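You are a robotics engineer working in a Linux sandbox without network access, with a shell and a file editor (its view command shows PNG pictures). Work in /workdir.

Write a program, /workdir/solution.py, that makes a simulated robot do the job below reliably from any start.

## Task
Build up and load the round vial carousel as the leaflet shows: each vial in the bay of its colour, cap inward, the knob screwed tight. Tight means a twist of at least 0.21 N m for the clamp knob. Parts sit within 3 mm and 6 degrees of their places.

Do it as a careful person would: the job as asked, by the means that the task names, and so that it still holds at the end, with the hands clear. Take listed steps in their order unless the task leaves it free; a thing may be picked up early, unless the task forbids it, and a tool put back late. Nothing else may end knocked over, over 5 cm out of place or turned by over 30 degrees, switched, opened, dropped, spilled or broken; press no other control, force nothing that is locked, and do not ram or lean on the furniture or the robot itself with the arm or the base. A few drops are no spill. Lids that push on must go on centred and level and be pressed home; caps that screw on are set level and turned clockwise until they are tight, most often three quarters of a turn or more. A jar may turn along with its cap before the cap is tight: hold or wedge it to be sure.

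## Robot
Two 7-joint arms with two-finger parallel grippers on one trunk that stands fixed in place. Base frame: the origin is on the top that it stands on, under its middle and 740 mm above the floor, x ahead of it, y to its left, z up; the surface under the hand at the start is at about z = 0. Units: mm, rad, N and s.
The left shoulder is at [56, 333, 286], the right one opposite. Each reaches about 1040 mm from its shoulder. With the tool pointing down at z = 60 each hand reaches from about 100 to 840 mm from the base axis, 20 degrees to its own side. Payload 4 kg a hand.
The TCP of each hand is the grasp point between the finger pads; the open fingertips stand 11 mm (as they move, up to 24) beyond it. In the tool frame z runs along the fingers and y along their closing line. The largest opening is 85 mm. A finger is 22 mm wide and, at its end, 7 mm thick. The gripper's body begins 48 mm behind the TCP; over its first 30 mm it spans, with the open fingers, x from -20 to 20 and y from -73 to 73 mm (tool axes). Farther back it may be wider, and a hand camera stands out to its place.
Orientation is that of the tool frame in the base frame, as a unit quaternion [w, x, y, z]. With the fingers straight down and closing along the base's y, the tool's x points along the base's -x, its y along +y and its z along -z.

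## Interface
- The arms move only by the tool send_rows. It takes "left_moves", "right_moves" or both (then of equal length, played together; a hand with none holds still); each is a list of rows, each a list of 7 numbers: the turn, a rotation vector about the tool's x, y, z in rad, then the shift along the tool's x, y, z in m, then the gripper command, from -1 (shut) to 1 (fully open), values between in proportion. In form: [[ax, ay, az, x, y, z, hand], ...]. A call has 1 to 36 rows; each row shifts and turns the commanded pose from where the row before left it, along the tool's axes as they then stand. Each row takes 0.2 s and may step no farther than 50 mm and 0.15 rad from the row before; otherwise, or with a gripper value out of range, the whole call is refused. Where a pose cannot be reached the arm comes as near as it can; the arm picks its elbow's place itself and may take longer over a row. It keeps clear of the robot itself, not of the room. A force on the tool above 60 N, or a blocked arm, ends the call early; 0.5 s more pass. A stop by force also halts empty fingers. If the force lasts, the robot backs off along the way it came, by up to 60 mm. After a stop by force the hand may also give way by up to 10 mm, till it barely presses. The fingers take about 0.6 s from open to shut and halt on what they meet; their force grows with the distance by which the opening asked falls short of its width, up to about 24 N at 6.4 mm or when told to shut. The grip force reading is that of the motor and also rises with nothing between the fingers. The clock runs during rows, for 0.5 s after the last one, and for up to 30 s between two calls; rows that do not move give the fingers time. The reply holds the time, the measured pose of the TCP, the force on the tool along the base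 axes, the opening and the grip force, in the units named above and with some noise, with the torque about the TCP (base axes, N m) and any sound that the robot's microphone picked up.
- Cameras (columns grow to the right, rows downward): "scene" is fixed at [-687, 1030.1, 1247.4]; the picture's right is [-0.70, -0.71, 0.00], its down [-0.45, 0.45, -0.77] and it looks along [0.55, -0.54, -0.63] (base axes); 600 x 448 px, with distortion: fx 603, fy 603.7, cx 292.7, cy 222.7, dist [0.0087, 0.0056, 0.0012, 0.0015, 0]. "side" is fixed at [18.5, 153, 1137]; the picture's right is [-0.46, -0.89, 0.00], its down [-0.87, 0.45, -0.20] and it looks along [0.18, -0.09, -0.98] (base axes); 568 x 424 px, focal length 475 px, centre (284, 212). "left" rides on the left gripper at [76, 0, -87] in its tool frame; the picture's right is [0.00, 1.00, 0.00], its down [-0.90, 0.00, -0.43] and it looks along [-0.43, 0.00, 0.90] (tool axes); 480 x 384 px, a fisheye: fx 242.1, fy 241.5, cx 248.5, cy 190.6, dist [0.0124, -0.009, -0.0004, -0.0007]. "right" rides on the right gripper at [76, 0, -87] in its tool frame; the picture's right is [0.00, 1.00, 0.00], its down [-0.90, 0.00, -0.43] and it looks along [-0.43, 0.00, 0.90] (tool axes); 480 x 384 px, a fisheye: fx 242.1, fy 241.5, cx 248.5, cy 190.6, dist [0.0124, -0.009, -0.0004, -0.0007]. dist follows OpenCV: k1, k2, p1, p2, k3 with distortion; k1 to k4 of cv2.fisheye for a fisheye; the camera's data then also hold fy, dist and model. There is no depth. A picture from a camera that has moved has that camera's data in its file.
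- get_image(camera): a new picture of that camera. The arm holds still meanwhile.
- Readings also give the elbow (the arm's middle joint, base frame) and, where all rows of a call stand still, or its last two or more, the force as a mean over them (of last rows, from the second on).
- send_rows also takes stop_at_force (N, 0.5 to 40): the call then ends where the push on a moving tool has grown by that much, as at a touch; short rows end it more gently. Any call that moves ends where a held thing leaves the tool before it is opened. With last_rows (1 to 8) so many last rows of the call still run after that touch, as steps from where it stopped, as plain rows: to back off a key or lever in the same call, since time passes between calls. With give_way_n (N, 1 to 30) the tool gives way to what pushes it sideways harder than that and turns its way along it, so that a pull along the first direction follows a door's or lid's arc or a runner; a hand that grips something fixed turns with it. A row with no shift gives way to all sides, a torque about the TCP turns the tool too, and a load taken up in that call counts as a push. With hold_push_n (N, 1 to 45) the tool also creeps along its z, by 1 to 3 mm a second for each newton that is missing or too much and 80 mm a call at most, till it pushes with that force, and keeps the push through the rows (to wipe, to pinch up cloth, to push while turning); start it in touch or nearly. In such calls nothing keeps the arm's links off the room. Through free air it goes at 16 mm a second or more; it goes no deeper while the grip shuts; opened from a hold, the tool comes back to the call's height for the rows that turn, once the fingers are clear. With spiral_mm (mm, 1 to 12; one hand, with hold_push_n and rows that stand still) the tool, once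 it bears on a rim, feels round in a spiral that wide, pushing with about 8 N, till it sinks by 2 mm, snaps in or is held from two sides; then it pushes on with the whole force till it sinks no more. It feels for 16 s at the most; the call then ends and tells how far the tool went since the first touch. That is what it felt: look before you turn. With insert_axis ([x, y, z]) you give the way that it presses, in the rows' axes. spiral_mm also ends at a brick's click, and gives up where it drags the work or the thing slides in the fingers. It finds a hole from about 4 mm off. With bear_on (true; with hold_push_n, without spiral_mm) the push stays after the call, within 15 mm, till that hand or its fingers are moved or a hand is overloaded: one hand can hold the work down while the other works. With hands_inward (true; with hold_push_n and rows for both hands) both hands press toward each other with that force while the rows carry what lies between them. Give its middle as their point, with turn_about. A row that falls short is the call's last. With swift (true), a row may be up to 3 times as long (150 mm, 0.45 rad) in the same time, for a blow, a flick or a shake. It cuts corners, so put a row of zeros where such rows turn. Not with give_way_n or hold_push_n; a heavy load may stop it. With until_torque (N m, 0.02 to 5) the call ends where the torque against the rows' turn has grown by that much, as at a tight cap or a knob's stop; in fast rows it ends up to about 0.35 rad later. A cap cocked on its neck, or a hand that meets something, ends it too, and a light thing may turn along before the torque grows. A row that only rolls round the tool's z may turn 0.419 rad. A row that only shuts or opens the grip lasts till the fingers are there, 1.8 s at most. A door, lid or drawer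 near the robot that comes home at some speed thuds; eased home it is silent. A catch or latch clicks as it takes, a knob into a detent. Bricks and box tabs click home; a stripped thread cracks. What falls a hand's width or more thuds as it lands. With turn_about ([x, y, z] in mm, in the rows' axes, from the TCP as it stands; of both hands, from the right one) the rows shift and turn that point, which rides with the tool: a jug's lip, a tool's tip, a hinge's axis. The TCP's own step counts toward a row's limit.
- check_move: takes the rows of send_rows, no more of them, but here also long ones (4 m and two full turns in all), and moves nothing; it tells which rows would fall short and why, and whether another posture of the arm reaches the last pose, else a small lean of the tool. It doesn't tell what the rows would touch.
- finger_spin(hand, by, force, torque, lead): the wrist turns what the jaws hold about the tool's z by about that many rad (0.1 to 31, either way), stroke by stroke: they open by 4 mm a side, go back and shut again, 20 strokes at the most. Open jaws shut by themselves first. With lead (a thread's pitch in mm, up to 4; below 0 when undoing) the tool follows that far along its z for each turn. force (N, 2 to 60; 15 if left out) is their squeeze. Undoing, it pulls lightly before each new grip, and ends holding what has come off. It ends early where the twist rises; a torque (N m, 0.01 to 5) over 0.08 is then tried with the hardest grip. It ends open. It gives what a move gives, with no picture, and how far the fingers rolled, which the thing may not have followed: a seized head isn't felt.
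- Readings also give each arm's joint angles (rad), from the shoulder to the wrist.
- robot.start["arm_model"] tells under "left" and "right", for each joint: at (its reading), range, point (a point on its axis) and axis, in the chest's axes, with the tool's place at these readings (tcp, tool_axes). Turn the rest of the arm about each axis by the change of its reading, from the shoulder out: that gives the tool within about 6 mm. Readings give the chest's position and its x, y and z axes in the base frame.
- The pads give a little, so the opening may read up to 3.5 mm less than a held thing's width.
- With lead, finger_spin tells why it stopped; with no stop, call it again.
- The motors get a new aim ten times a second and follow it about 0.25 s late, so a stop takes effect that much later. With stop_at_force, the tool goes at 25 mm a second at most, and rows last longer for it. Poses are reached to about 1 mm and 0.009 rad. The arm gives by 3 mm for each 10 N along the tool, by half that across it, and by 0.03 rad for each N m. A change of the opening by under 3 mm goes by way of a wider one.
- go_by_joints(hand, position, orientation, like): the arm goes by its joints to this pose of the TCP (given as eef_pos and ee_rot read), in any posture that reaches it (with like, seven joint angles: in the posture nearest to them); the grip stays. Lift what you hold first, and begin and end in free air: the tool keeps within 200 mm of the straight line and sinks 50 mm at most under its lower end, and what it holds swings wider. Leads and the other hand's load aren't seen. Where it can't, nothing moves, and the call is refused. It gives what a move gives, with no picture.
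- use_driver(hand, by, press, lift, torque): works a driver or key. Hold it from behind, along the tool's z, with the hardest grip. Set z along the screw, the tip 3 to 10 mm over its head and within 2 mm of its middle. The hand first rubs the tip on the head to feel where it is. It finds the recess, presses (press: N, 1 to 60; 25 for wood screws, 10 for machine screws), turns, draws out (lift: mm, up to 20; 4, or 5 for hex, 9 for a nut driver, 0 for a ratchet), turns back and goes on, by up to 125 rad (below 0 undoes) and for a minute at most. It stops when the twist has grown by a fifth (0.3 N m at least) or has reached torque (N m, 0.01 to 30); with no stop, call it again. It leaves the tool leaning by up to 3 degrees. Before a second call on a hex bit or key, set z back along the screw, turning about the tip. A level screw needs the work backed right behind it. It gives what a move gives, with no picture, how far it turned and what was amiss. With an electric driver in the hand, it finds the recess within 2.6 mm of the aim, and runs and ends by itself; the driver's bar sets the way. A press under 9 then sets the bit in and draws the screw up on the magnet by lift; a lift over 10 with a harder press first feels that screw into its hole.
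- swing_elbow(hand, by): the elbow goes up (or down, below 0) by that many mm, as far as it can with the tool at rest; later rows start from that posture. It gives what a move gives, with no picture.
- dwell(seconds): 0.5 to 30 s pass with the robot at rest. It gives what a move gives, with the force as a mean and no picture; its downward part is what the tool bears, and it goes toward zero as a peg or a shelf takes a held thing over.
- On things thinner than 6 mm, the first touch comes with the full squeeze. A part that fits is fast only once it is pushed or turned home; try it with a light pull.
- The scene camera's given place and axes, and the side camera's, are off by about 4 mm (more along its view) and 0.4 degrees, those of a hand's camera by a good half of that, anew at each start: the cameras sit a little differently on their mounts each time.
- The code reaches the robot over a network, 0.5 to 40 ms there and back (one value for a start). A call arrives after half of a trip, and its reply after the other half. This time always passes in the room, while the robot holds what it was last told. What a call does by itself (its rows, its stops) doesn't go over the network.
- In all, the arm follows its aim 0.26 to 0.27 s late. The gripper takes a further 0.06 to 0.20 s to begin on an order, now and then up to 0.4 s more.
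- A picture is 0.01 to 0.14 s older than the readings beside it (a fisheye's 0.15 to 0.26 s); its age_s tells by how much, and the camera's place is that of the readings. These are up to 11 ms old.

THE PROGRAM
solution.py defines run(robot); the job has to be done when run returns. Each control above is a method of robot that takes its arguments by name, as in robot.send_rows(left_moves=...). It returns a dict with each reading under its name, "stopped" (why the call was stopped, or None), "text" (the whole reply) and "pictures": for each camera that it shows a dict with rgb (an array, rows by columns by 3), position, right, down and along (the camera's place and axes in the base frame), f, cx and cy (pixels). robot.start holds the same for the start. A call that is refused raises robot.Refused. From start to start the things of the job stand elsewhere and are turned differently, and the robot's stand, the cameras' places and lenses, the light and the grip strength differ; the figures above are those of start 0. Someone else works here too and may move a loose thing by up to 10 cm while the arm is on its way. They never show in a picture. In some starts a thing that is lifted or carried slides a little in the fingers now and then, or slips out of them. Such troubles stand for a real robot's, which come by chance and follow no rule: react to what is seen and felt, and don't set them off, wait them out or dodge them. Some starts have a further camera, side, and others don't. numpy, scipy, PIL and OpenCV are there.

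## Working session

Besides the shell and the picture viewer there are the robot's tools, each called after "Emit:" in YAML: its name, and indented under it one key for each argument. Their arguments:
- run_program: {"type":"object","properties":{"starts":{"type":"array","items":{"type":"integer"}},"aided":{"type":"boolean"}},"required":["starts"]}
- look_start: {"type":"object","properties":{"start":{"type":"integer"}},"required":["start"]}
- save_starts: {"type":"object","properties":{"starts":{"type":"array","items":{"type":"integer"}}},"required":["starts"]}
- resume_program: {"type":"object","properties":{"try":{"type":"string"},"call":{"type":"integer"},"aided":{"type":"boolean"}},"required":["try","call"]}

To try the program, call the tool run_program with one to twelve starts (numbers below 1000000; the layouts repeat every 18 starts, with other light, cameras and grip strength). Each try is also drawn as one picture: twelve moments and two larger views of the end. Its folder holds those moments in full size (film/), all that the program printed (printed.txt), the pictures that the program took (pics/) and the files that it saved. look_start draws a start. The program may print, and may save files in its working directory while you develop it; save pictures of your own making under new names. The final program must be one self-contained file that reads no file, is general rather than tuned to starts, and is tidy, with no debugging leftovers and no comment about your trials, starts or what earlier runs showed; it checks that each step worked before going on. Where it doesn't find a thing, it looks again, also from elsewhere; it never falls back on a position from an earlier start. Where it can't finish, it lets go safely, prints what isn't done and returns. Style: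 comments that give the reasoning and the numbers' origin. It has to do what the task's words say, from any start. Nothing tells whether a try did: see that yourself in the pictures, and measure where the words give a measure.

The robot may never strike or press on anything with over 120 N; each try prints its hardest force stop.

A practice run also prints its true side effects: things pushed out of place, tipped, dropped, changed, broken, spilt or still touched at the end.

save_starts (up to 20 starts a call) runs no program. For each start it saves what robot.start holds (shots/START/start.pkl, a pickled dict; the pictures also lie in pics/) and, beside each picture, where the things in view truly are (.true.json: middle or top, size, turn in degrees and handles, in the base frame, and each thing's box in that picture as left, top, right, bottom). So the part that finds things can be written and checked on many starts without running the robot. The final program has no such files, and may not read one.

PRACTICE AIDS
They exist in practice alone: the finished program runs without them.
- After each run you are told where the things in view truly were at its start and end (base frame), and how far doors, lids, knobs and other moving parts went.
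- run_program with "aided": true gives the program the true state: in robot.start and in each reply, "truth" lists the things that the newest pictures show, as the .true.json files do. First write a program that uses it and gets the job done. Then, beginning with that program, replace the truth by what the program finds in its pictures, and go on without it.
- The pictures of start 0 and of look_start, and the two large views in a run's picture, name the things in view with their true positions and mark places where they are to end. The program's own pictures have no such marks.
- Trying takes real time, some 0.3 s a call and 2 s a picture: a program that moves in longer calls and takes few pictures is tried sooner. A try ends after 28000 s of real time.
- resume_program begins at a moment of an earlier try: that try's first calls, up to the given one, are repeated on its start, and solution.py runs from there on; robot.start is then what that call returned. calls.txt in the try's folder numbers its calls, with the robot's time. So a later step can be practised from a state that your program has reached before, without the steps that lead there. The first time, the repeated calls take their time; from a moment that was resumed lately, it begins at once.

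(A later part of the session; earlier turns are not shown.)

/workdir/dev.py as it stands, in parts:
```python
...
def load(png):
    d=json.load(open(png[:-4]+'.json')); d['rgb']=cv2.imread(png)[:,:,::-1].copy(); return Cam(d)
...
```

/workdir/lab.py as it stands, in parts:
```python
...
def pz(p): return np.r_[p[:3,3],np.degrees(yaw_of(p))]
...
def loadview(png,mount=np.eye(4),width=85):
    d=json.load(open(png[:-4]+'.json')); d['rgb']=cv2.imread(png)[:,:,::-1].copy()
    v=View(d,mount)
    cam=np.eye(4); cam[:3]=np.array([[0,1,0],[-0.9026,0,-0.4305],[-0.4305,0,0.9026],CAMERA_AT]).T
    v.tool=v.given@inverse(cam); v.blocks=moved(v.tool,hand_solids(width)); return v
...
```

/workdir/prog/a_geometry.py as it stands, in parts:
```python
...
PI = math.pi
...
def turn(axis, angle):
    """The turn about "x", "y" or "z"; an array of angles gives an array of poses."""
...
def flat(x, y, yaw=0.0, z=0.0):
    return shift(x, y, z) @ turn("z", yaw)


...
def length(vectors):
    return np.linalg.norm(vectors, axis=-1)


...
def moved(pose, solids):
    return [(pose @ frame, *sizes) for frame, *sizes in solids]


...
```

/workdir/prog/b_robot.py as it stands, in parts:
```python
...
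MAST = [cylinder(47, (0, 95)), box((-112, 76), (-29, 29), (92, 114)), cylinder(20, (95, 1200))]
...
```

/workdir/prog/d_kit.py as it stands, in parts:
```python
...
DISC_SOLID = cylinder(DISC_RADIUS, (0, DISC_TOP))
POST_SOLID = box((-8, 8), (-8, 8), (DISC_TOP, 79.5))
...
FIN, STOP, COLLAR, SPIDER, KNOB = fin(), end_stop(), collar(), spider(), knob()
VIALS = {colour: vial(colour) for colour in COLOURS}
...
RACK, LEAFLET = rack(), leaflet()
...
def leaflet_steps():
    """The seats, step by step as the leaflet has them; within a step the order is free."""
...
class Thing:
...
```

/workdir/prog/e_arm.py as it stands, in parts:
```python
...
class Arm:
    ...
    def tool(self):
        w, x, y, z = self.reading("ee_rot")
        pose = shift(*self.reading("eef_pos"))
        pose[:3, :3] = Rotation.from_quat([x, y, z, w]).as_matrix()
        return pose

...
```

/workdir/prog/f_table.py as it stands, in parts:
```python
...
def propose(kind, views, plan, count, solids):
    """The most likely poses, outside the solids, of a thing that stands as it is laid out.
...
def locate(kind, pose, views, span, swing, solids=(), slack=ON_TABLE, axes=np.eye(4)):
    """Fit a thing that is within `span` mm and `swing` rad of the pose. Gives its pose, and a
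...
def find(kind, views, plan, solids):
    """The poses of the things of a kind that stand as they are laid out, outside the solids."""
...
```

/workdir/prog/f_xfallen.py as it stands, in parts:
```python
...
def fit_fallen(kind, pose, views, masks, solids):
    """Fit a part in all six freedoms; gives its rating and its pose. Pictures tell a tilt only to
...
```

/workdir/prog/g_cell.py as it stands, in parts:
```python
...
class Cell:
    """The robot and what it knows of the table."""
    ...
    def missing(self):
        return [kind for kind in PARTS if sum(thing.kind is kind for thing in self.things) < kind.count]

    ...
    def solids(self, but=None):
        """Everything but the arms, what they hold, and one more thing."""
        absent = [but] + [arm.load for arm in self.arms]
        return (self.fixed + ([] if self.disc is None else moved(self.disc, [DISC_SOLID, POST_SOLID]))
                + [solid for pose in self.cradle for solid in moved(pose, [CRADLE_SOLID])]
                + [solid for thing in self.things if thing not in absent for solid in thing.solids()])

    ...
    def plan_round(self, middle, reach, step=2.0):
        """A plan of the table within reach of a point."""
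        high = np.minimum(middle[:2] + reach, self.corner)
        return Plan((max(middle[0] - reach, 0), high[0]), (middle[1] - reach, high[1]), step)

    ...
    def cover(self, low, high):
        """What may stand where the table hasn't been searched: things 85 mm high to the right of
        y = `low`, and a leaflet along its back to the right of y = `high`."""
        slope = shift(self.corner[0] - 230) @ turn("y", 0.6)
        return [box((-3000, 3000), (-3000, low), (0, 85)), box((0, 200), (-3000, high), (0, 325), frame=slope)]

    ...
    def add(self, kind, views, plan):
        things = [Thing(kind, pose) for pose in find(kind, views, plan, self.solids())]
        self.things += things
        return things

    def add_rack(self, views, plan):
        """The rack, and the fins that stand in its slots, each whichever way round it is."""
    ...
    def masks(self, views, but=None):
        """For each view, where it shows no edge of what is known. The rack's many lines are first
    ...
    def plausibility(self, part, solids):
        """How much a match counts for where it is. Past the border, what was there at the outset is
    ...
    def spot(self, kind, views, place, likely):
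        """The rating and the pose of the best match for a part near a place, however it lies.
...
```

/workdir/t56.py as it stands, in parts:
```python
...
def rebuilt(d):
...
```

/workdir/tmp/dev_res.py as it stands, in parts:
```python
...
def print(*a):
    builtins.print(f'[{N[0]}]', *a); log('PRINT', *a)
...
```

```bash
cd /workdir; export OMP_NUM_THREADS=1 OPENBLAS_NUM_THREADS=1; cat > t57.py <<'E'
from t56 import *
def cell_of(d):
    V,disc,fur,P,C=rebuilt(d); c=Cell.__new__(Cell); c.arms=[]; c.disc=disc; c.corner,sol=fur; c.steps=leaflet_steps(); c.views=V; c.cradle=[]; c.misses=[]; c.things=[]
    c.border=disc[1,3]-385; known=MAST+sol+c.cover(c.border-175,c.border-95)
    L=find(LEAFLET,V,c.plan_round(disc[:3,3],480,4.0),known+moved(disc,[DISC_SOLID,POST_SOLID])); c.fixed=known; c.things=[Thing(LEAFLET,L[0])]
    return c,P,C
if __name__=='__main__':
  for s in (3006,3011):
    c,P,C=cell_of(f'/workdir/runs/030_start{s}'); coarse,fine=(c.plan_round(c.disc[:3,3],480,st) for st in (4.,2.))
    c.add_rack(c.views,coarse)
    for kind in VIALS.values():
        pr=propose(kind,c.views,fine,12,c.solids()); print(s,kind.name)
        for p in pr: print('   ',pz(p),[round(locate(kind,p@turn('z',f),c.views,6,0.1,c.solids())[1],2) for f in (0,PI)])
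        c.add(kind,c.views,fine)
E
python t57.py; sed -n 1,237p prog/c_vision.py
```

```text
3006 purple vial
    [ 188.   -205.47   12.   -110.77] [np.float64(0.51), np.float64(0.37)]
3006 teal vial
    [ 312.   -261.47   12.   -103.85] [np.float64(0.54), np.float64(0.39)]
    [ 332.   -271.47   12.   -131.54] [np.float64(0.21), np.float64(0.0)]
3006 pink vial
    [ 236.   -225.47   12.   -103.85] [np.float64(0.35), np.float64(0.3)]
    [ 214.   -219.47   12.   -103.85] [np.float64(0.25), np.float64(0.19)]
    [ 192.   -205.47   12.   -110.77] [np.float64(0.15), np.float64(0.16)]
    [546.    22.53  12.    76.15] [np.float64(0.04), np.float64(0.03)]
3006 orange vial
    [ 268.   -241.47   12.   -103.85] [np.float64(0.57), np.float64(0.42)]
3011 purple vial
    [ 246.   -234.1    12.    -96.92] [np.float64(0.42), np.float64(0.28)]
3011 teal vial
    [ 386.   -218.1    12.    -76.15] [np.float64(0.49), np.float64(0.4)]
    [ 408.  -214.1   12.   -90. ] [np.float64(0.15), np.float64(0.05)]
3011 pink vial
    [ 300.   -226.1    12.    -76.15] [np.float64(0.37), np.float64(0.25)]
    [ 278.   -232.1    12.    -76.15] [np.float64(0.35), np.float64(0.27)]
    [552.  -62.1  12.  180. ] [np.float64(0.01), np.float64(0.03)]
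3011 orange vial
    [ 338.   -224.1    12.    -76.15] [np.float64(0.56), np.float64(0.42)]
# ---------------------------------------------------------------------------------------------
# Pictures, and fitting the edges of a known shape to them
# ---------------------------------------------------------------------------------------------

def sample(image, pixels):
    """The image's values at an array of (column, row), interpolated."""
    places = pixels.astype(np.float32).reshape(-1, pixels.shape[-2], 2)
    values = cv2.remap(image, places, None, cv2.INTER_LINEAR, borderMode=cv2.BORDER_REPLICATE)
    return values.reshape(pixels.shape[:-1] + image.shape[2:])


def edge_field(image, blur):
    """The strength and the direction of an image's edges, as two vectors. The first has twice
    their angle, so that it does not matter which side is the brighter; the second points to it."""
    logs = cv2.GaussianBlur(np.log(image + 20), (0, 0), blur)
    slope = np.gradient(logs, axis=1) + 1j * np.gradient(logs, axis=0)
    lie, rise = (slope ** 2).sum(-1), slope.sum(-1) / math.sqrt(3)
    strength = np.sqrt(np.abs(lie)) + 1e-6
    scale = strength + 0.06 / blur  # any clear edge counts about the same
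    lie, rise = lie / (strength * scale), rise / scale
    return np.dstack([lie.real, lie.imag, rise.real, rise.imag]).astype(np.float32)


class View:
    """One picture with its camera. `given` is where the robot says the camera is, `pose` is that
    corrected by the calibration, and `blocks` are the solids of the hand that carries it.

    A shade is (log red/green, log blue/green, log green). Taken relative to the bare table's, it
    is free of the camera's cast and of the light's strength.
    """

    def __init__(self, picture, mount=np.eye(4), table=np.zeros(3), blocks=()):
        self.given = np.eye(4)
        self.given[:3] = np.array([picture[k] for k in ("right", "down", "along", "position")]).T
        self.pose, self.table, self.blocks = self.given @ mount, table, list(blocks)
        self.focal = np.array([picture["f"], picture.get("fy", picture["f"])])
        self.middle = np.array([picture["cx"], picture["cy"]])
        self.fisheye = picture.get("model") == "fisheye"
        self.bend = picture.get("dist", (0, 0, 0, 0))
        self.image = cv2.GaussianBlur(np.asarray(picture["rgb"], np.float32), (0, 0), 0.6)
        logs = np.log(self.image + 8)  # the 8 keeps the grain in dark places small
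        tint = cv2.GaussianBlur(logs[..., ::2] - logs[..., 1:2], (0, 0), 0.6)
        self.shades = np.dstack([tint, logs[..., 1]])

    @property
    def eye(self):
        return self.pose[:3, 3]

    def project(self, points):
        local = (points - self.eye) @ self.pose[:3, :3]
        off = length(local[..., :2]) + 1e-9
        if self.fisheye:
            angle, terms = np.arctan2(off, local[..., 2]), self.bend[:4]
        else:  # the fixed cameras serve only for a first guess, so two terms are enough
            angle, terms = np.minimum(off / np.maximum(local[..., 2], 1), 2), self.bend[:2]
        radius = angle * np.polyval([*terms[::-1], 1], angle ** 2)
        return self.middle + self.focal * local[..., :2] * (radius / off)[..., None]

    def sees(self, points, solids=(), margin=1.0):
        """Which points lie in the picture (a fisheye's ends 1.08 rad off its axis), unhidden."""
        pixels = self.project(points)
        inside = ((pixels > 3) & (pixels < np.array(self.image.shape[1::-1]) - 4)).all(-1)
        if self.fisheye:
            inside &= length(pixels - self.middle) < 1.08 * self.focal[0]
        inside[inside] = ~hidden(self.blocks + list(solids), points[inside], self.eye, margin)
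        return inside

    def shade(self, points):
        return sample(self.shades, self.project(points)) - self.table

    def worth(self, points):
        """How much this view counts at points of a level face: more where its pixels are fine."""
        sight = self.eye - points
        density = self.focal[0] ** 2 * sight[..., 2] / length(sight) ** 3  # pixels a square mm
        return np.minimum(density, 1.0) ** 2

    def outline(self, rows):
        """Where edge points lie in the picture, and the direction to the right of their edges."""
        pixels = self.project(rows[:, :3])
        along = self.project(rows[:, :3] + 0.5 * rows[:, 3:6]) - pixels
        return pixels, along[:, ::-1] * (-1, 1) / (length(along)[:, None] + 1e-9)

    def edges(self, rows, reach):
        """The strongest edge within `reach` pixels across each point of an outline: where it
        is, the outline's normal in the picture, and whether there was one."""
        pixels, across = self.outline(rows)
        along = across[:, ::-1] * (1, -1)
        steps = np.arange(-reach - 0.75, reach + 0.76, 0.25)
        line = pixels[:, None] + across[:, None] * steps[:, None]
        profile = sum(sample(self.image, line + k * along[:, None]) for k in (-1, 0, 1)) / 3
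        rise = profile[:, 4:] - profile[:, :-4]
        slope = length(rise) * (rise.sum(-1) * rows[:, 13:] >= 0)
        top = slope.argmax(1)
        row, at = np.arange(len(top)), np.clip(top, 1, slope.shape[1] - 2)
        before, peak, after = (slope[row, at + k] for k in (-1, 0, 1))
        offset = steps[at + 2] + (before - after) / 8 / np.minimum(before - 2 * peak + after, -1e-6)
        # The grain makes slopes of up to 4 grey levels a pixel, and more in bright places.
        found = (top == at) & (peak > 4 + 0.02 * profile.mean((1, 2)))
        return pixels + across * offset[:, None], across, found


def edge(start, end, normal, other=None, smooth=False, spacing=3.0, dark=0):
    """Points along an edge, as rows of (point, tangent, the two faces' normals, smooth, dark).
    A smooth edge shows only as an outline; `dark` is 1 or -1 where the edge's left or right side
    is known to be the darker. Corners are left out, since they blur."""
    start, end = np.array(start, float), np.array(end, float)
    size = length(end - start)
    tangent, inset = (end - start) / size, min(1.2, size / 2)
    count = max(1, round((size - 2 * inset) / spacing))
    other = normal if other is None else other
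    return [np.r_[start + tangent * (inset + (size - 2 * inset) * (k + 0.5) / count),
                  tangent, normal, other, smooth, dark] for k in range(count)]


def marking(corners, z, spacing=3.0, dark=0):
    """The outline, anticlockwise, of a patch or a hole in a face that looks up."""
    return [row for a, b in zip(corners, corners[1:] + corners[:1])
            for row in edge((*a, z), (*b, z), (0, 0, 1), spacing=spacing, dark=dark)]


def prism(corners, low, high, smooth=False, spacing=3.0, ends=(0, 1)):
    """The edges of an upright prism whose corners are given anticlockwise."""
    rows, ring = [], np.array(corners, float)
    sides = np.roll(ring, -1, 0) - ring
    normals = np.c_[sides[:, 1], -sides[:, 0], np.zeros(len(ring))] / length(sides)[:, None]
    for k, (a, b) in enumerate(zip(ring, ring + sides)):
        for end in ends:
            z = (low, high)[end]
            rows += edge((*a, z), (*b, z), normals[k], (0, 0, 2 * end - 1), spacing=spacing)
        rows += edge((*a, low), (*a, high), normals[k], normals[k - 1], smooth, spacing)
    return rows


def rectangle(x, y):
    return [(x[0], y[0]), (x[1], y[0]), (x[1], y[1]), (x[0], y[1])]


def circle(radius, count=24):
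    return [(radius * math.cos(a), radius * math.sin(a)) for a in np.arange(count) * 2 * PI / count]


def rounded_square(half, radius):
    return [((half - radius) * sx + radius * math.cos(a), (half - radius) * sy + radius * math.sin(a))
            for k, (sx, sy) in enumerate(((1, 1), (-1, 1), (-1, -1), (1, -1)))
            for a in (k + np.array([0, 0.5, 1])) * PI / 2]


def placed(pose, rows):
    """Rows of edge points, moved by a pose."""
    rows = np.array(rows)
    directions = [rows[:, k:k + 3] @ pose[:3, :3].T for k in (3, 6, 9)]
    return np.c_[carry(pose, rows[:, :3]), np.hstack(directions), rows[:, 12:]]


def facing(rows, eye):
    """Which edge points can be seen from the eye, as far as their own faces go."""
    sight = eye - rows[:, :3]
    one, two = ((rows[:, k:k + 3] * sight).sum(1) > 0 for k in (6, 9))
    end_on = np.abs((rows[:, 3:6] * sight).sum(1)) > 0.96 * length(sight)
    return np.where(rows[:, 12] > 0, one != two, one | two) & ~end_on


def visible(rows, pose, view, solids=()):
    """Those of a shape's edge points that the view shows when the shape has this pose."""
    there = placed(pose, rows)
    return rows[facing(there, view.eye) & view.sees(there[:, :3], solids)]


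def match(rows, pose, view, reach):
    """The points of a shape that have an edge of the picture nearby, with that edge."""
    if not len(rows):
        return np.zeros((0, 3)), np.zeros((0, 2)), np.zeros((0, 2))
    pixels, across, found = view.edges(placed(pose, rows), reach)
    return rows[found, :3], pixels[found], across[found]


def misfit(matched, pose, view):
    points, pixels, across = matched
    return ((view.project(carry(pose, points)) - pixels) * across).sum(1)


def search(rows, pose, views, span, step, yaws=(0.0,), solids=(), axes=np.eye(4)):
    """The pose, within `span` of the given one along the x and y of `axes` and turned by one of
    `yaws` about their z, whose edges lie best on the views' edges; and how well, from 0 to 1."""
    ticks = np.arange(-round(span / step), round(span / step) + 1) * step
    offsets = np.array([(x, y, 0) for x in ticks for y in ticks]) @ axes[:3, :3].T
    turned = [about(pose[:3, 3], twist(np.r_[0, 0, 0, yaw * axes[:3, 2]])) @ pose for yaw in yaws]
    totals, counts = np.zeros((len(yaws), len(offsets))), np.full((len(yaws), 1), 5.0)
    for view in views:
        pixel = length(pose[:3, 3] - view.eye) / view.focal[0]
        edges = edge_field(view.image, max(0.7, 0.6 * step / pixel))
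        for k, guess in enumerate(turned):
            there = placed(guess, rows)
            there = there[facing(there, view.eye) & view.sees(there[:, :3], solids)]
            there = there[::len(there) // 250 + 1]
            if len(there):
                across, dark = view.outline(there)[1], there[:, 13:]
                angle = 2 * np.arctan2(across[:, 1], across[:, 0])
                wanted = np.c_[np.c_[np.cos(angle), np.sin(angle)] * (dark == 0), across * dark]
                values = sample(edges, view.project(there[:, :3] + offsets[:, None]))
                totals[k] += (values * wanted).sum((1, 2))
                counts[k] += len(there)
    k, best = np.unravel_index((totals / counts).argmax(), totals.shape)
    return shift(*offsets[best]) @ turned[k], (totals / counts)[k, best]


ON_TABLE = (3.0, 3.0, 0, 0, 0, 0.1)  # a thing at rest can only shift sideways and turn


def refine(rows, pose, views, solids=(), slack=ON_TABLE, axes=np.eye(4), reach=2.0):
    """Fit a pose that is right to about `reach` pixels. `slack` tells how far it may plausibly be
    off in each shift and turn, along `axes` and about the middle of the shape.
    Gives the pose, the share of visible points that lie on an edge, and their number."""
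    slack = np.array(slack, float)
    free = slack > 0
    frame = shift(*carry(pose, rows[:, :3]).mean(0) - axes[:3, 3]) @ axes
    rest = inverse(frame) @ pose
    shown = [visible(rows, pose, view, solids) for view in views]

    def posed(change):
        vector = np.zeros(6)
        vector[free] = change * slack[free]
        return frame @ twist(vector) @ rest

    def misfits(change):
        guess = posed(change)
        return np.concatenate([misfit(m, guess, v) for m, v in zip(matches, views)] + [0.3 * change])

    change = np.zeros(free.sum())
    for near in (*np.arange(reach, 1.5, -1.0), 1.25, 1.25):
        matches = [match(r, posed(change), view, near) for r, view in zip(shown, views)]
        change = least_squares(misfits, change, loss="cauchy", f_scale=max(0.4, near / 4), xtol=1e-4).x
    count = sum(len(r) for r in shown)
    on_edge = (np.abs(misfits(change)[:-len(change)]) < 0.8).sum()
    return posed(change), on_edge / max(count, 1), count
```

```bash
cd /workdir; export OMP_NUM_THREADS=1 OPENBLAS_NUM_THREADS=1; cat > t58.py <<'E'
from t57 import *
for s,xy,yaw in ((3006,(225,-222.4),-111),(3011,(288.5,-230),-81)):
    c,P,C=cell_of(f'/workdir/runs/030_start{s}'); coarse,fine=(c.plan_round(c.disc[:3,3],480,st) for st in (4.,2.))
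    c.add_rack(c.views,coarse)
    c.cradle=[v.pose for kind in VIALS.values() for v in c.add(kind,c.views,fine)]
    for kind in (SPIDER,COLLAR,STOP,KNOB): c.add(kind,c.views,fine)
    print(s,len(P),[k.name for k in c.missing()])
    T={v.side:v.table for v in c.views}; W=[]
    for p in P[14:80]:
        side=os.path.basename(p)[:-4].split('_')[1]; v=loadview(p,C[side]); v.table=T[side]; v.file=os.path.basename(p)
        aim=v.eye+240*v.tool[:3,:3]@(-0.2,0,0.98); v.aim=aim; W.append(v)
    groups=[]
    for v in W:
        if groups and length(groups[-1][-1].aim-v.aim)<25: groups[-1].append(v)
        else: groups.append([v])
    kind=VIALS['pink']; true=flat(*xy,np.radians(yaw),12)
    for g in groups:
        place=g[0].aim*(1,1,0); print([v.file[:-4] for v in g],g[0].aim)
        if length(place[:2]-xy)<170 and len(g)>1:
            r,p=c.spot(kind,g,place,[]); print('   spot',round(r,2),pz(p),p[2,:3])
            m=c.masks(g); r,p=fit_fallen(kind,true,g,m,c.solids()); print('   true',round(r,2),pz(p),p[2,:3],c.plausibility(Thing(kind,p),c.solids()))
            print('   find',[pz(p) for p in find(kind,g,c.plan_round(place,130),c.solids())], locate(kind,true,g,6,0.1,c.solids())[1])
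E
python t58.py
```

```text
3006 175 ['pink vial']
['062_left', '065_left', '069_left', '072_left'] [352.58 161.28   1.64]
['076_left', '079_left', '083_left', '086_left'] [352.4  -38.67   1.91]
['090_left', '094_left', '097_left', '100_left'] [352.07 350.97   1.74]
['107_right', '110_right', '114_right', '117_right'] [ 351.05 -225.82    3.3 ]
   spot 0.31 [ 237.59 -212.74   39.84    6.76] [ 0.06  0.55 -0.84]
   true 0.63 [ 226.26 -221.63   12.72 -113.56] [-0.02  0.03  1.  ] 0.6448745305758078
   find [array([ 225.8 , -222.19,   12.  , -113.85])] 0.5302125077260178
['122_left', '126_left', '129_left', '132_left'] [163.69 162.18   1.35]
['136_left', '139_left', '142_left', '146_left'] [163.36 -38.09   1.46]
['150_left', '153_left', '156_left'] [162.14 350.75   1.12]
['161_right', '165_right', '168_right', '171_right'] [ 161.04 -227.46    4.47]
   spot 0.49 [ 225.61 -222.03   12.76 -113.97] [-0.01  0.01  1.  ]
   true 0.75 [ 225.52 -222.05   12.68 -113.96] [-0.    0.01  1.  ] 0.6509278733627775
   find [array([ 225.42, -222.21,   12.  , -114.12])] 0.6274144130563816
['175_right', '178_right', '181_right', '184_right'] [ 228.64 -222.03   -8.28]
   spot 0.45 [ 224.8  -221.72   12.99 -114.15] [ 0.01 -0.02  1.  ]
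   true 0.67 [ 225.75 -222.12   13.03 -114.08] [0.   0.04 1.  ] 0.6565651511260486
   find [array([ 225.06, -221.85,   12.  , -112.81])] 0.5605189536506812
['190_left', '193_left', '196_left', '200_left'] [521.95 160.52   1.47]
['203_left', '207_left', '210_left', '213_left'] [522.81 -39.     1.56]
['218_left', '221_left', '224_left', '227_left'] [521.96 351.48   1.89]
['233_right', '236_right', '239_right', '243_right'] [ 521.02 -226.1     3.25]
['249_left'] [469.5  382.57 -34.21]
['253_left'] [467.63 381.72 -72.7 ]
['261_left'] [425.47  94.52 -43.67]
['288_left'] [367.89 383.31 -34.38]
['292_left'] [367.73 382.66 -74.41]
['301_left'] [318.44 -11.67 -43.62]
['327_left'] [400.97 382.89 -34.8 ]
['331_left'] [401.83 382.99 -73.01]
['341_left'] [384.13 -11.27 -44.14]
['367_left'] [435.18 382.25 -34.44]
['371_left'] [434.24 382.79 -73.56]
['380_left'] [425.98  27.94 -43.6 ]
['407_left', '410_left', '413_left'] [350.71  61.41   1.6 ]
3011 173 ['pink vial']
['062_left', '065_left', '069_left', '072_left'] [351.6  165.29   2.26]
['076_left', '079_left', '083_left', '086_left'] [351.77 -34.74   2.4 ]
['090_left', '094_left', '097_left', '100_left'] [352.2  355.28   1.79]
['107_right', '110_right', '114_right', '117_right'] [ 351.9  -225.88   -0.24]
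   spot 0.39 [ 287.67 -229.15   12.91  -81.95] [-0.   -0.01  1.  ]
   true 0.6 [ 287.65 -229.16   12.9   -81.91] [-0.   -0.01  1.  ] 0.6550044864788331
   find [array([ 287.46, -229.37,   12.  ,  -81.8 ])] 0.4891187672546593
['122_left', '126_left', '129_left', '132_left'] [163.32 166.46   1.82]
['136_left', '139_left', '142_left', '146_left'] [162.76 -33.17   1.67]
['150_left', '153_left', '156_left'] [160.87 353.5    1.87]
['161_right', '165_right', '168_right', '171_right'] [ 161.95 -226.64   -0.73]
   spot 0.43 [ 288.29 -229.06   11.99  -81.8 ] [ 0.   -0.05  1.  ]
   true 0.69 [ 288.29 -229.08   11.95  -81.82] [ 0.   -0.05  1.  ] 0.6332962696222794
   find [array([ 288.76, -228.91,   12.  ,  -81.87])] 0.5810168393961509
['175_right'] [ 303.4  -235.31  -10.37]
['178_right', '181_right', '184_right'] [ 281.4  -214.37  -10.69]
   spot 0.39 [ 300.62 -225.38    9.86    7.35] [0.12 0.09 0.99]
   true 0.56 [ 288.1  -228.9    12.24  -81.98] [-0.   -0.01  1.  ] 0.6497795743298813
   find [array([ 289.05, -228.83,   12.  ,  -81.81])] 0.5119501692394888
['190_left', '193_left', '196_left', '200_left'] [521.47 166.22   1.85]
['203_left', '207_left', '210_left', '213_left'] [521.97 -34.62   1.79]
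['217_left', '220_left', '223_left', '226_left'] [522.44 355.31   2.09]
['232_right', '235_right', '238_right', '242_right'] [ 521.18 -226.58   -0.61]
['248_left'] [444.27 363.51 -34.34]
['252_left'] [444.1  363.13 -73.01]
['260_left'] [426.42  98.6  -43.05]
['285_left'] [376.93 365.25 -34.25]
['290_left'] [377.73 365.64 -72.85]
['298_left'] [386.07  -9.74 -43.32]
['324_left'] [410.64 362.95 -34.2 ]
['328_left'] [411.05 364.67 -72.41]
['338_left'] [425.56  32.8  -43.53]
['362_left'] [342.55 367.11 -33.93]
['366_left'] [343.05 367.06 -72.72]
['375_left'] [320.7   -9.03 -43.15]
['401_left', '404_left', '407_left'] [352.08  64.31   1.9 ]
```

```bash
cd /workdir; grep -h -i "no longer" runs/0[23]*/printed.txt | sed 's/^.*Trouble/Trouble/' | sort | uniq -c; grep -l -i "vial.*no longer" runs/*/printed.txt; ls runs | sed 's/_start.*//' | uniq -c | tail -15; ls runs/030_start3006; python - <<'E'
import json,glob
names=set()
for f in glob.glob('/workdir/shots/0/pics/*.true.json'):
    for t in json.load(open(f))['things']: names.add(t['name'])
print(names)
E
```

```text
      3 Trouble: the collar is no longer in its place
      1 Trouble: the end stop is no longer in its place
      2 Trouble: the fin is no longer in its place
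      3 Trouble: the knob is no longer in its place
      3 Trouble: the spider is no longer in its place
      1 013
      3 014
      3 015
     12 016
      3 017
      2 018
     12 019
      3 020
     12 021
      2 022
     12 026
      1 027
     12 028
      1 029
     12 030
calls.txt
film
film.png
pics
printed.txt
solution.py
{'end stop', 'bay fin', 'purple cap vial', 'orange cap vial', 'pink cap vial', 'teal cap vial'}
```

```bash
cd /workdir; cat prog/h_plan.py
```

```text
# ---------------------------------------------------------------------------------------------
# Choosing the arms and the grips
# ---------------------------------------------------------------------------------------------

HOVER = 70.0    # from this far back along its fingers, a hand has the part in the middle of its picture
CARRY = 66.0    # a carried part's foot passes 11 mm over the seated fins and end stops
RELEASE = 0.6   # of the gap: a vial is let go with the fingers 1.6 mm from the fins


@dataclass
class Leg:
    """One hand's turn with a part. It takes it where it lies, or else from the other hand, which
    holds it out at the pose `place`."""
    arm: Arm
    grip: Grip
    place: np.ndarray = None


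@dataclass
class Move:
    """How one part gets to its seat, in which it ends turned by `like`, which leaves it looking
    the same. A move without a seat sets it down at a `spot`, to be taken anew."""
    cost: float
    part: Thing
    legs: list
    seat: Seat = None
    like: np.ndarray = field(default_factory=shift)
    spot: np.ndarray = None


def lift_of(part):
    """How far a part is lifted before it is carried; one that lies on others has to clear those."""
    return max(CARRY - part.lowest, 35.0)


def room_between(grips):
    """For each pair of grips on one part, the distance between two open hands in them."""
    balls = np.array([hand_balls(grip.opening) for grip in grips])
    places = carry(np.array([grip.pose for grip in grips]), balls[..., :3])
    radii = balls[0, :, 3]
    return np.array([(cdist(places.reshape(-1, 3), one).reshape(len(grips), len(radii), -1)
                      - radii - radii[:, None]).min((1, 2)) for one in places])


class Planner:
    def __init__(self, cell):
        self.cell = cell
        self.spoilt = []  # the arms and their tools' poses in moves that went wrong
        self.shaky = []   # the widths of the shallow grips among them

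    def failed(self, move, pose):
        """Note a move that went wrong, whose part had lain at the pose."""
        first, last = move.legs[0], move.legs[-1]
        end = self.cell.disc @ move.seat.pose @ inverse(move.like) if move.seat else move.spot
        self.spoilt += [(first.arm, pose @ first.grip.pose), (last.arm, end @ last.grip.pose)]
        self.spoilt += [(leg.arm, leg.place @ leg.grip.pose) for leg in move.legs[1:]]
        self.shaky += [first.grip.width] * first.grip.shallow

    def penalty(self, arm, tool):
        """A tool pose that has failed once is avoided, and one that has failed twice is given up."""
        count = sum(one is arm and gap_between(tool, pose) < 10 for one, pose in self.spoilt)
        return 1.5 * count if count < 2 else np.inf

    def efforts(self, part, pose, grips, lift, spread=1.0):
        """How awkward it is to hold the part at a pose, for each arm and grip; infinite where the
        arm can't, or would touch something on the way in or out. The fingers open by the share
        `spread` of their gap."""
        cell, table = self.cell, np.full((2, len(grips)), np.inf)
        beside = MAST + [s for thing in cell.things for s in thing.solids()
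                         if not thing.seat and thing is not part and thing.kind is not RACK]
        for a, arm in enumerate(cell.arms):
            other = cell.other(arm).solids(cell.other(arm).parked)
            solids = cell.solids(part)
            for g, grip in enumerate(grips):
                tool, opening = pose @ grip.pose, grip.width + spread * grip.gap
                lean = math.acos(np.clip(-tool[2, 2], -1, 1))
                if lean > 1.0:
                    continue
                ends = [posture(arm.side, end) for end in (tool @ shift(z=-HOVER), tool, shift(z=lift) @ tool)]
                if any(end is None for end in ends) or np.abs(np.diff(ends, axis=0)).max() > 0.7:
                    continue
                way = np.r_[np.linspace(ends[0], ends[1], 4), np.linspace(ends[1], ends[2], 3)[1:]]
                # The fingertips reach farther as they shut; their last millimetre is felt.
                if arm.clearance(ends[1], solids, grip.width)[0] < -1:
                    continue
                elbow_room = arm.clearance(way, other, opening).min() - 5
                if min(arm.clearance(way, solids, opening).min(), elbow_room) > 0.5:
                    room = min(arm.clearance(way, beside, opening).min(), elbow_room / 3)
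                    limits = np.maximum(np.abs(ends) - JOINT_RANGE + 0.15, 0).max()
                    doubt = self.penalty(arm, tool) + 2 * self.shaky.count(grip.width) * grip.shallow
                    table[a, g] = grip.cost + lean + max(0, 15 - room) / 8 + 4 * limits + doubt
        return table

    def taking(self, part, grips):
        return self.efforts(part, part.pose, grips, lift_of(part))

    def putting(self, part, seat):
        grips = part.kind.plain_grips
        table = self.efforts(part, self.cell.disc @ seat.pose, grips, seat.above - seat.pose[2, 3], RELEASE)
        if part.kind is KNOB:
            table[:, KNOB.ways:] = np.inf  # it is screwed on about the hand's own axis
        return table

    def direct(self, part, seat, taking, putting):
        """The easiest plain grip that serves at both ends. A part that looks the same from several
        sides may go into its seat any of these ways round."""
        grips = part.kind.plain_grips
        sides = len(grips) // len(PITCHES)
        same = np.kron(np.eye(len(PITCHES)), np.ones((sides, sides)) if part.kind.ways > 1 else np.eye(sides))
        total = taking[:, :, None] + putting[:, None, :] + np.where(same, 0, np.inf)
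        for a, arm in enumerate(self.cell.arms):
            total[a] += 0.3 * arm.is_parked  # changing arms takes time
        a, taken, put = np.unravel_index(total.argmin(), total.shape)
        like = grips[taken].pose @ inverse(grips[put].pose)
        return Move(total.min(), part, [Leg(self.cell.arms[a], grips[taken])], seat, like)

    def spots(self, part, attitude=np.eye(4)):
        """Poses in which a part can be set down, tipped as in `attitude`. They are on the bare table,
        first where both arms are at ease, 400 mm from their bases. A vial would roll there, so it
        goes back into the cradle."""
        cell, kind = self.cell, part.kind
        others = [solid for thing in cell.things if thing is not part for solid in thing.solids()]
        if kind.axle == "x":
            return [pose @ like for pose in cell.cradle for like in kind.likes
                    if distance_to(others, pose[:3, 3]) > 20]
        places = cell.plan_round(cell.disc[:3, 3], 340, 25.0).at(0).reshape(-1, 3)
        reach = length(kind.edges[:, :2]).max() + 15
        free = bare(cell.views, places[:, None] + [(*p, 0) for r in (reach / 3, reach) for p in circle(r, 12)])
        room = distance_to(others + moved(cell.disc, [DISC_SOLID]) + MAST, places) - reach
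        ease = sum(np.abs(length(places[:, :2] - shoulder_of(side)[:2]) - 400) for side in MIRROR)
        pose = attitude @ shift(*-kind.middle)
        pose = shift(z=-Thing(kind, pose).lowest) @ pose
        return [flat(*places[k, :2], yaw) @ pose for k in np.argsort(ease - 5 * np.minimum(room, 20))
                if free[k].all() and room[k] > 0 for yaw in ALL_ROUND[::3]][:120]

    def by_way_of_table(self, part, seat, putting):
        """A move to a spot from which the part can be taken straight to its seat, or None."""
        kind, moves = part.kind, []
        grips = [grip for grip in kind.plain_grips + kind.odd_grips if grip.pose[2, 2] < -0.6]
        taking = self.taking(part, grips)
        best = [g for g in np.argsort(taking.min(0))[:10] if taking[:, g].min() < np.inf]
        for pose in self.spots(part) if best and kind is not FIN else []:  # a fin would topple
            total = taking[:, best] + self.efforts(part, pose, [grips[g] for g in best], CARRY)
            if total.min() < np.inf:
                a, k = np.unravel_index(total.argmin(), total.shape)
                onward = self.direct(part, seat, self.efforts(part, pose, kind.plain_grips, CARRY), putting)
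                move = Move(total.min() + onward.cost, part, [Leg(self.cell.arms[a], grips[best[k]])], spot=pose)
                moves += [move] if move.cost < np.inf else []
            if len(moves) > 11:
                break
        return min(moves, key=lambda move: move.cost, default=None)

    def meeting(self, part, giver, first, second):
        """A pose at which one arm can hold the part out and the other can take it, or None.
        Each hand comes from its own side, and both lean by as much."""
        taker, solids = self.cell.other(giver), self.cell.solids(part)
        one, two = first.pose[:3, 2], second.pose[:3, 2]
        down = one + two + 0.01 * first.pose[:3, 0]  # hands that face each other get some direction too
        level = Rotation.align_vectors([(0, -MIRROR[giver.side], 0), (0, 0, -1)], [one - two, down / length(down)])[0]
        attitude = twist(np.r_[0, 0, 0, level.as_rotvec()]) @ shift(*-part.kind.middle)
        leans = (0, 0.5, -0.5) if length(down) > 0.5 else np.arange(6) * PI / 3
        choices = []
        for x, y, z, yaw, lean in product((300, 400), (0, 120, -120), (140, 200), (0, 0.5, -0.5), leans):
            place = flat(x, y, yaw, z) @ turn("y", lean) @ attitude
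            ways = [[posture(arm.side, place @ grip.pose @ shift(z=-back)) for back in (0, HOVER)]
                    for arm, grip in ((giver, first), (taker, second))]
            if all(end is not None for way in ways for end in way) and np.abs(np.diff(ways, axis=1)).max() < 0.5:
                limits = min((JOINT_RANGE - np.abs(ways)).min(), 0.3)
                straight = max(0, 0.4 - np.abs(np.array(ways)[..., 5]).min())  # a straight wrist has to whirl
                choices.append((z / 100 + abs(y) / 400 + abs(yaw) / 2 - 4 * limits + 4 * straight
                                + 2 * self.penalty(taker, place @ second.pose), place, ways))
        for _, place, (giving, taking) in sorted(choices, key=first_of):
            if (giver.clearance(giving, solids, first.opening).min() > 20
                    and taker.clearance(taking, solids, second.opening).min() > 20
                    and taker.clearance(taking[1], giver.solids(giving[0]), second.opening)[0] > 12
                    and giver.clearance(giving[1], taker.solids(taking[0]), first.opening)[0] > 12):
                return place
        return None

    def relay(self, part, seat, putting):
        """A move on which the hands pass the part on till one has it in a grip that seats it, or
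        None. It is the cheapest way through a net whose knots are an arm with a grip."""
        kind, arms = part.kind, self.cell.arms
        ends = [(like, g) for like in kind.likes for g in np.flatnonzero(np.isfinite(putting).any(0))]
        grips = [replace(kind.plain_grips[g], pose=like @ kind.plain_grips[g].pose) for like, g in ends]
        grips += kind.odd_grips
        taking = self.taking(part, grips)
        kept = [g for g, grip in enumerate(grips) if grip.cost <= 0.5 or np.isfinite(taking[:, g]).any()]
        grips, count = [grips[g] for g in kept], len(kept)
        room = room_between(grips)
        passing = 2 + np.maximum(12 - room, 0) / 5 + [np.inf if grip.shallow else grip.cost for grip in grips]
        passing[room < 3] = np.inf
        net = np.full((2 + 2 * count, 2 + 2 * count), np.inf)
        net[0, 2:] = 0.1 + taking[:, kept].ravel()
        net[2:2 + count, 2 + count:] = net[2 + count:, 2:2 + count] = passing
        for a, (k, (_, g)) in product(range(2), enumerate(ends)):
            net[2 + a * count + k, 1] = 0.1 + putting[a, g]
        for _ in range(25):
            knots = cheapest_way(net)[:-1]
            if not knots:
                return None
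            legs = [Leg(arms[(knot - 2) // count], grips[(knot - 2) % count]) for knot in knots]
            for k in range(1, len(legs)):
                legs[k].place = self.meeting(part, legs[k - 1].arm, legs[k - 1].grip, legs[k].grip)
                if legs[k].place is None:
                    net[knots[k - 1], knots[k]] = np.inf
                    break
            else:
                return Move(0.0, part, legs, seat, ends[(knots[-1] - 2) % count][0])
        return None

    def next_move(self, seats, later):
        """The next move towards one of the seats. The parts are shared out over these and the
        `later` seats of their kind, so that no awkward part is left with a seat it can't reach.
        A fallen part goes first, since it may lie in the way."""
        kinds = [seat.kind for seat in seats]
        parts = [thing for thing in self.cell.things if thing.kind in kinds and not thing.seat]
        parts.sort(key=lambda part: not part.fallen)
        every = seats + [seat for seat in later if seat.kind in kinds]
        takings = [self.taking(part, part.kind.plain_grips) for part in parts]
        puttings, moves = {}, {}
        costs = np.full((len(parts), len(every)), 99.0)
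        for (i, part), (j, seat) in product(enumerate(parts), enumerate(every)):
            if part.kind is seat.kind:
                if j not in puttings:
                    puttings[j] = self.putting(part, seat)
                moves[i, j] = self.direct(part, seat, takings[i], puttings[j])
                costs[i, j] = min(moves[i, j].cost, 50)
        shares = list(zip(*linear_sum_assignment(costs + 0.1 * costs ** 2)))
        for i, j in sorted(moves, key=lambda pair: (not parts[pair[0]].fallen, pair not in shares, costs[pair])):
            if j < len(seats) and np.isfinite(puttings[j]).any():
                wanted = parts[i], seats[j], puttings[j]
                move = moves[i, j] if costs[i, j] < 50 else self.by_way_of_table(*wanted) or self.relay(*wanted)
                if move:
                    return move
        self.spoilt.clear()  # after a fresh look, the grips that were given up get another chance
        raise Gone("seems to lie where no hand can take it", parts[0], [parts[0].middle], [parts[0].pose])

    def free_spot(self, arm):
        """Where an arm can set its load down: upright, or else on the face that looks away from the hand."""
        part, down = arm.load, arm.held[2, :3]
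        axis = (np.abs(down) + (0, 0, 0.2)).argmax()
        tip = Rotation.align_vectors([(0, 0, -1)], [np.eye(3)[axis] * np.sign(down[axis])])[0]
        for pose in self.spots(part, twist(np.r_[0, 0, 0, tip.as_rotvec()])):
            if self.efforts(part, pose, [arm.grip], CARRY)[self.cell.arms.index(arm), 0] < np.inf:
                return pose
        raise Trouble(f"there is no room to set the {part.kind.name} down")
```

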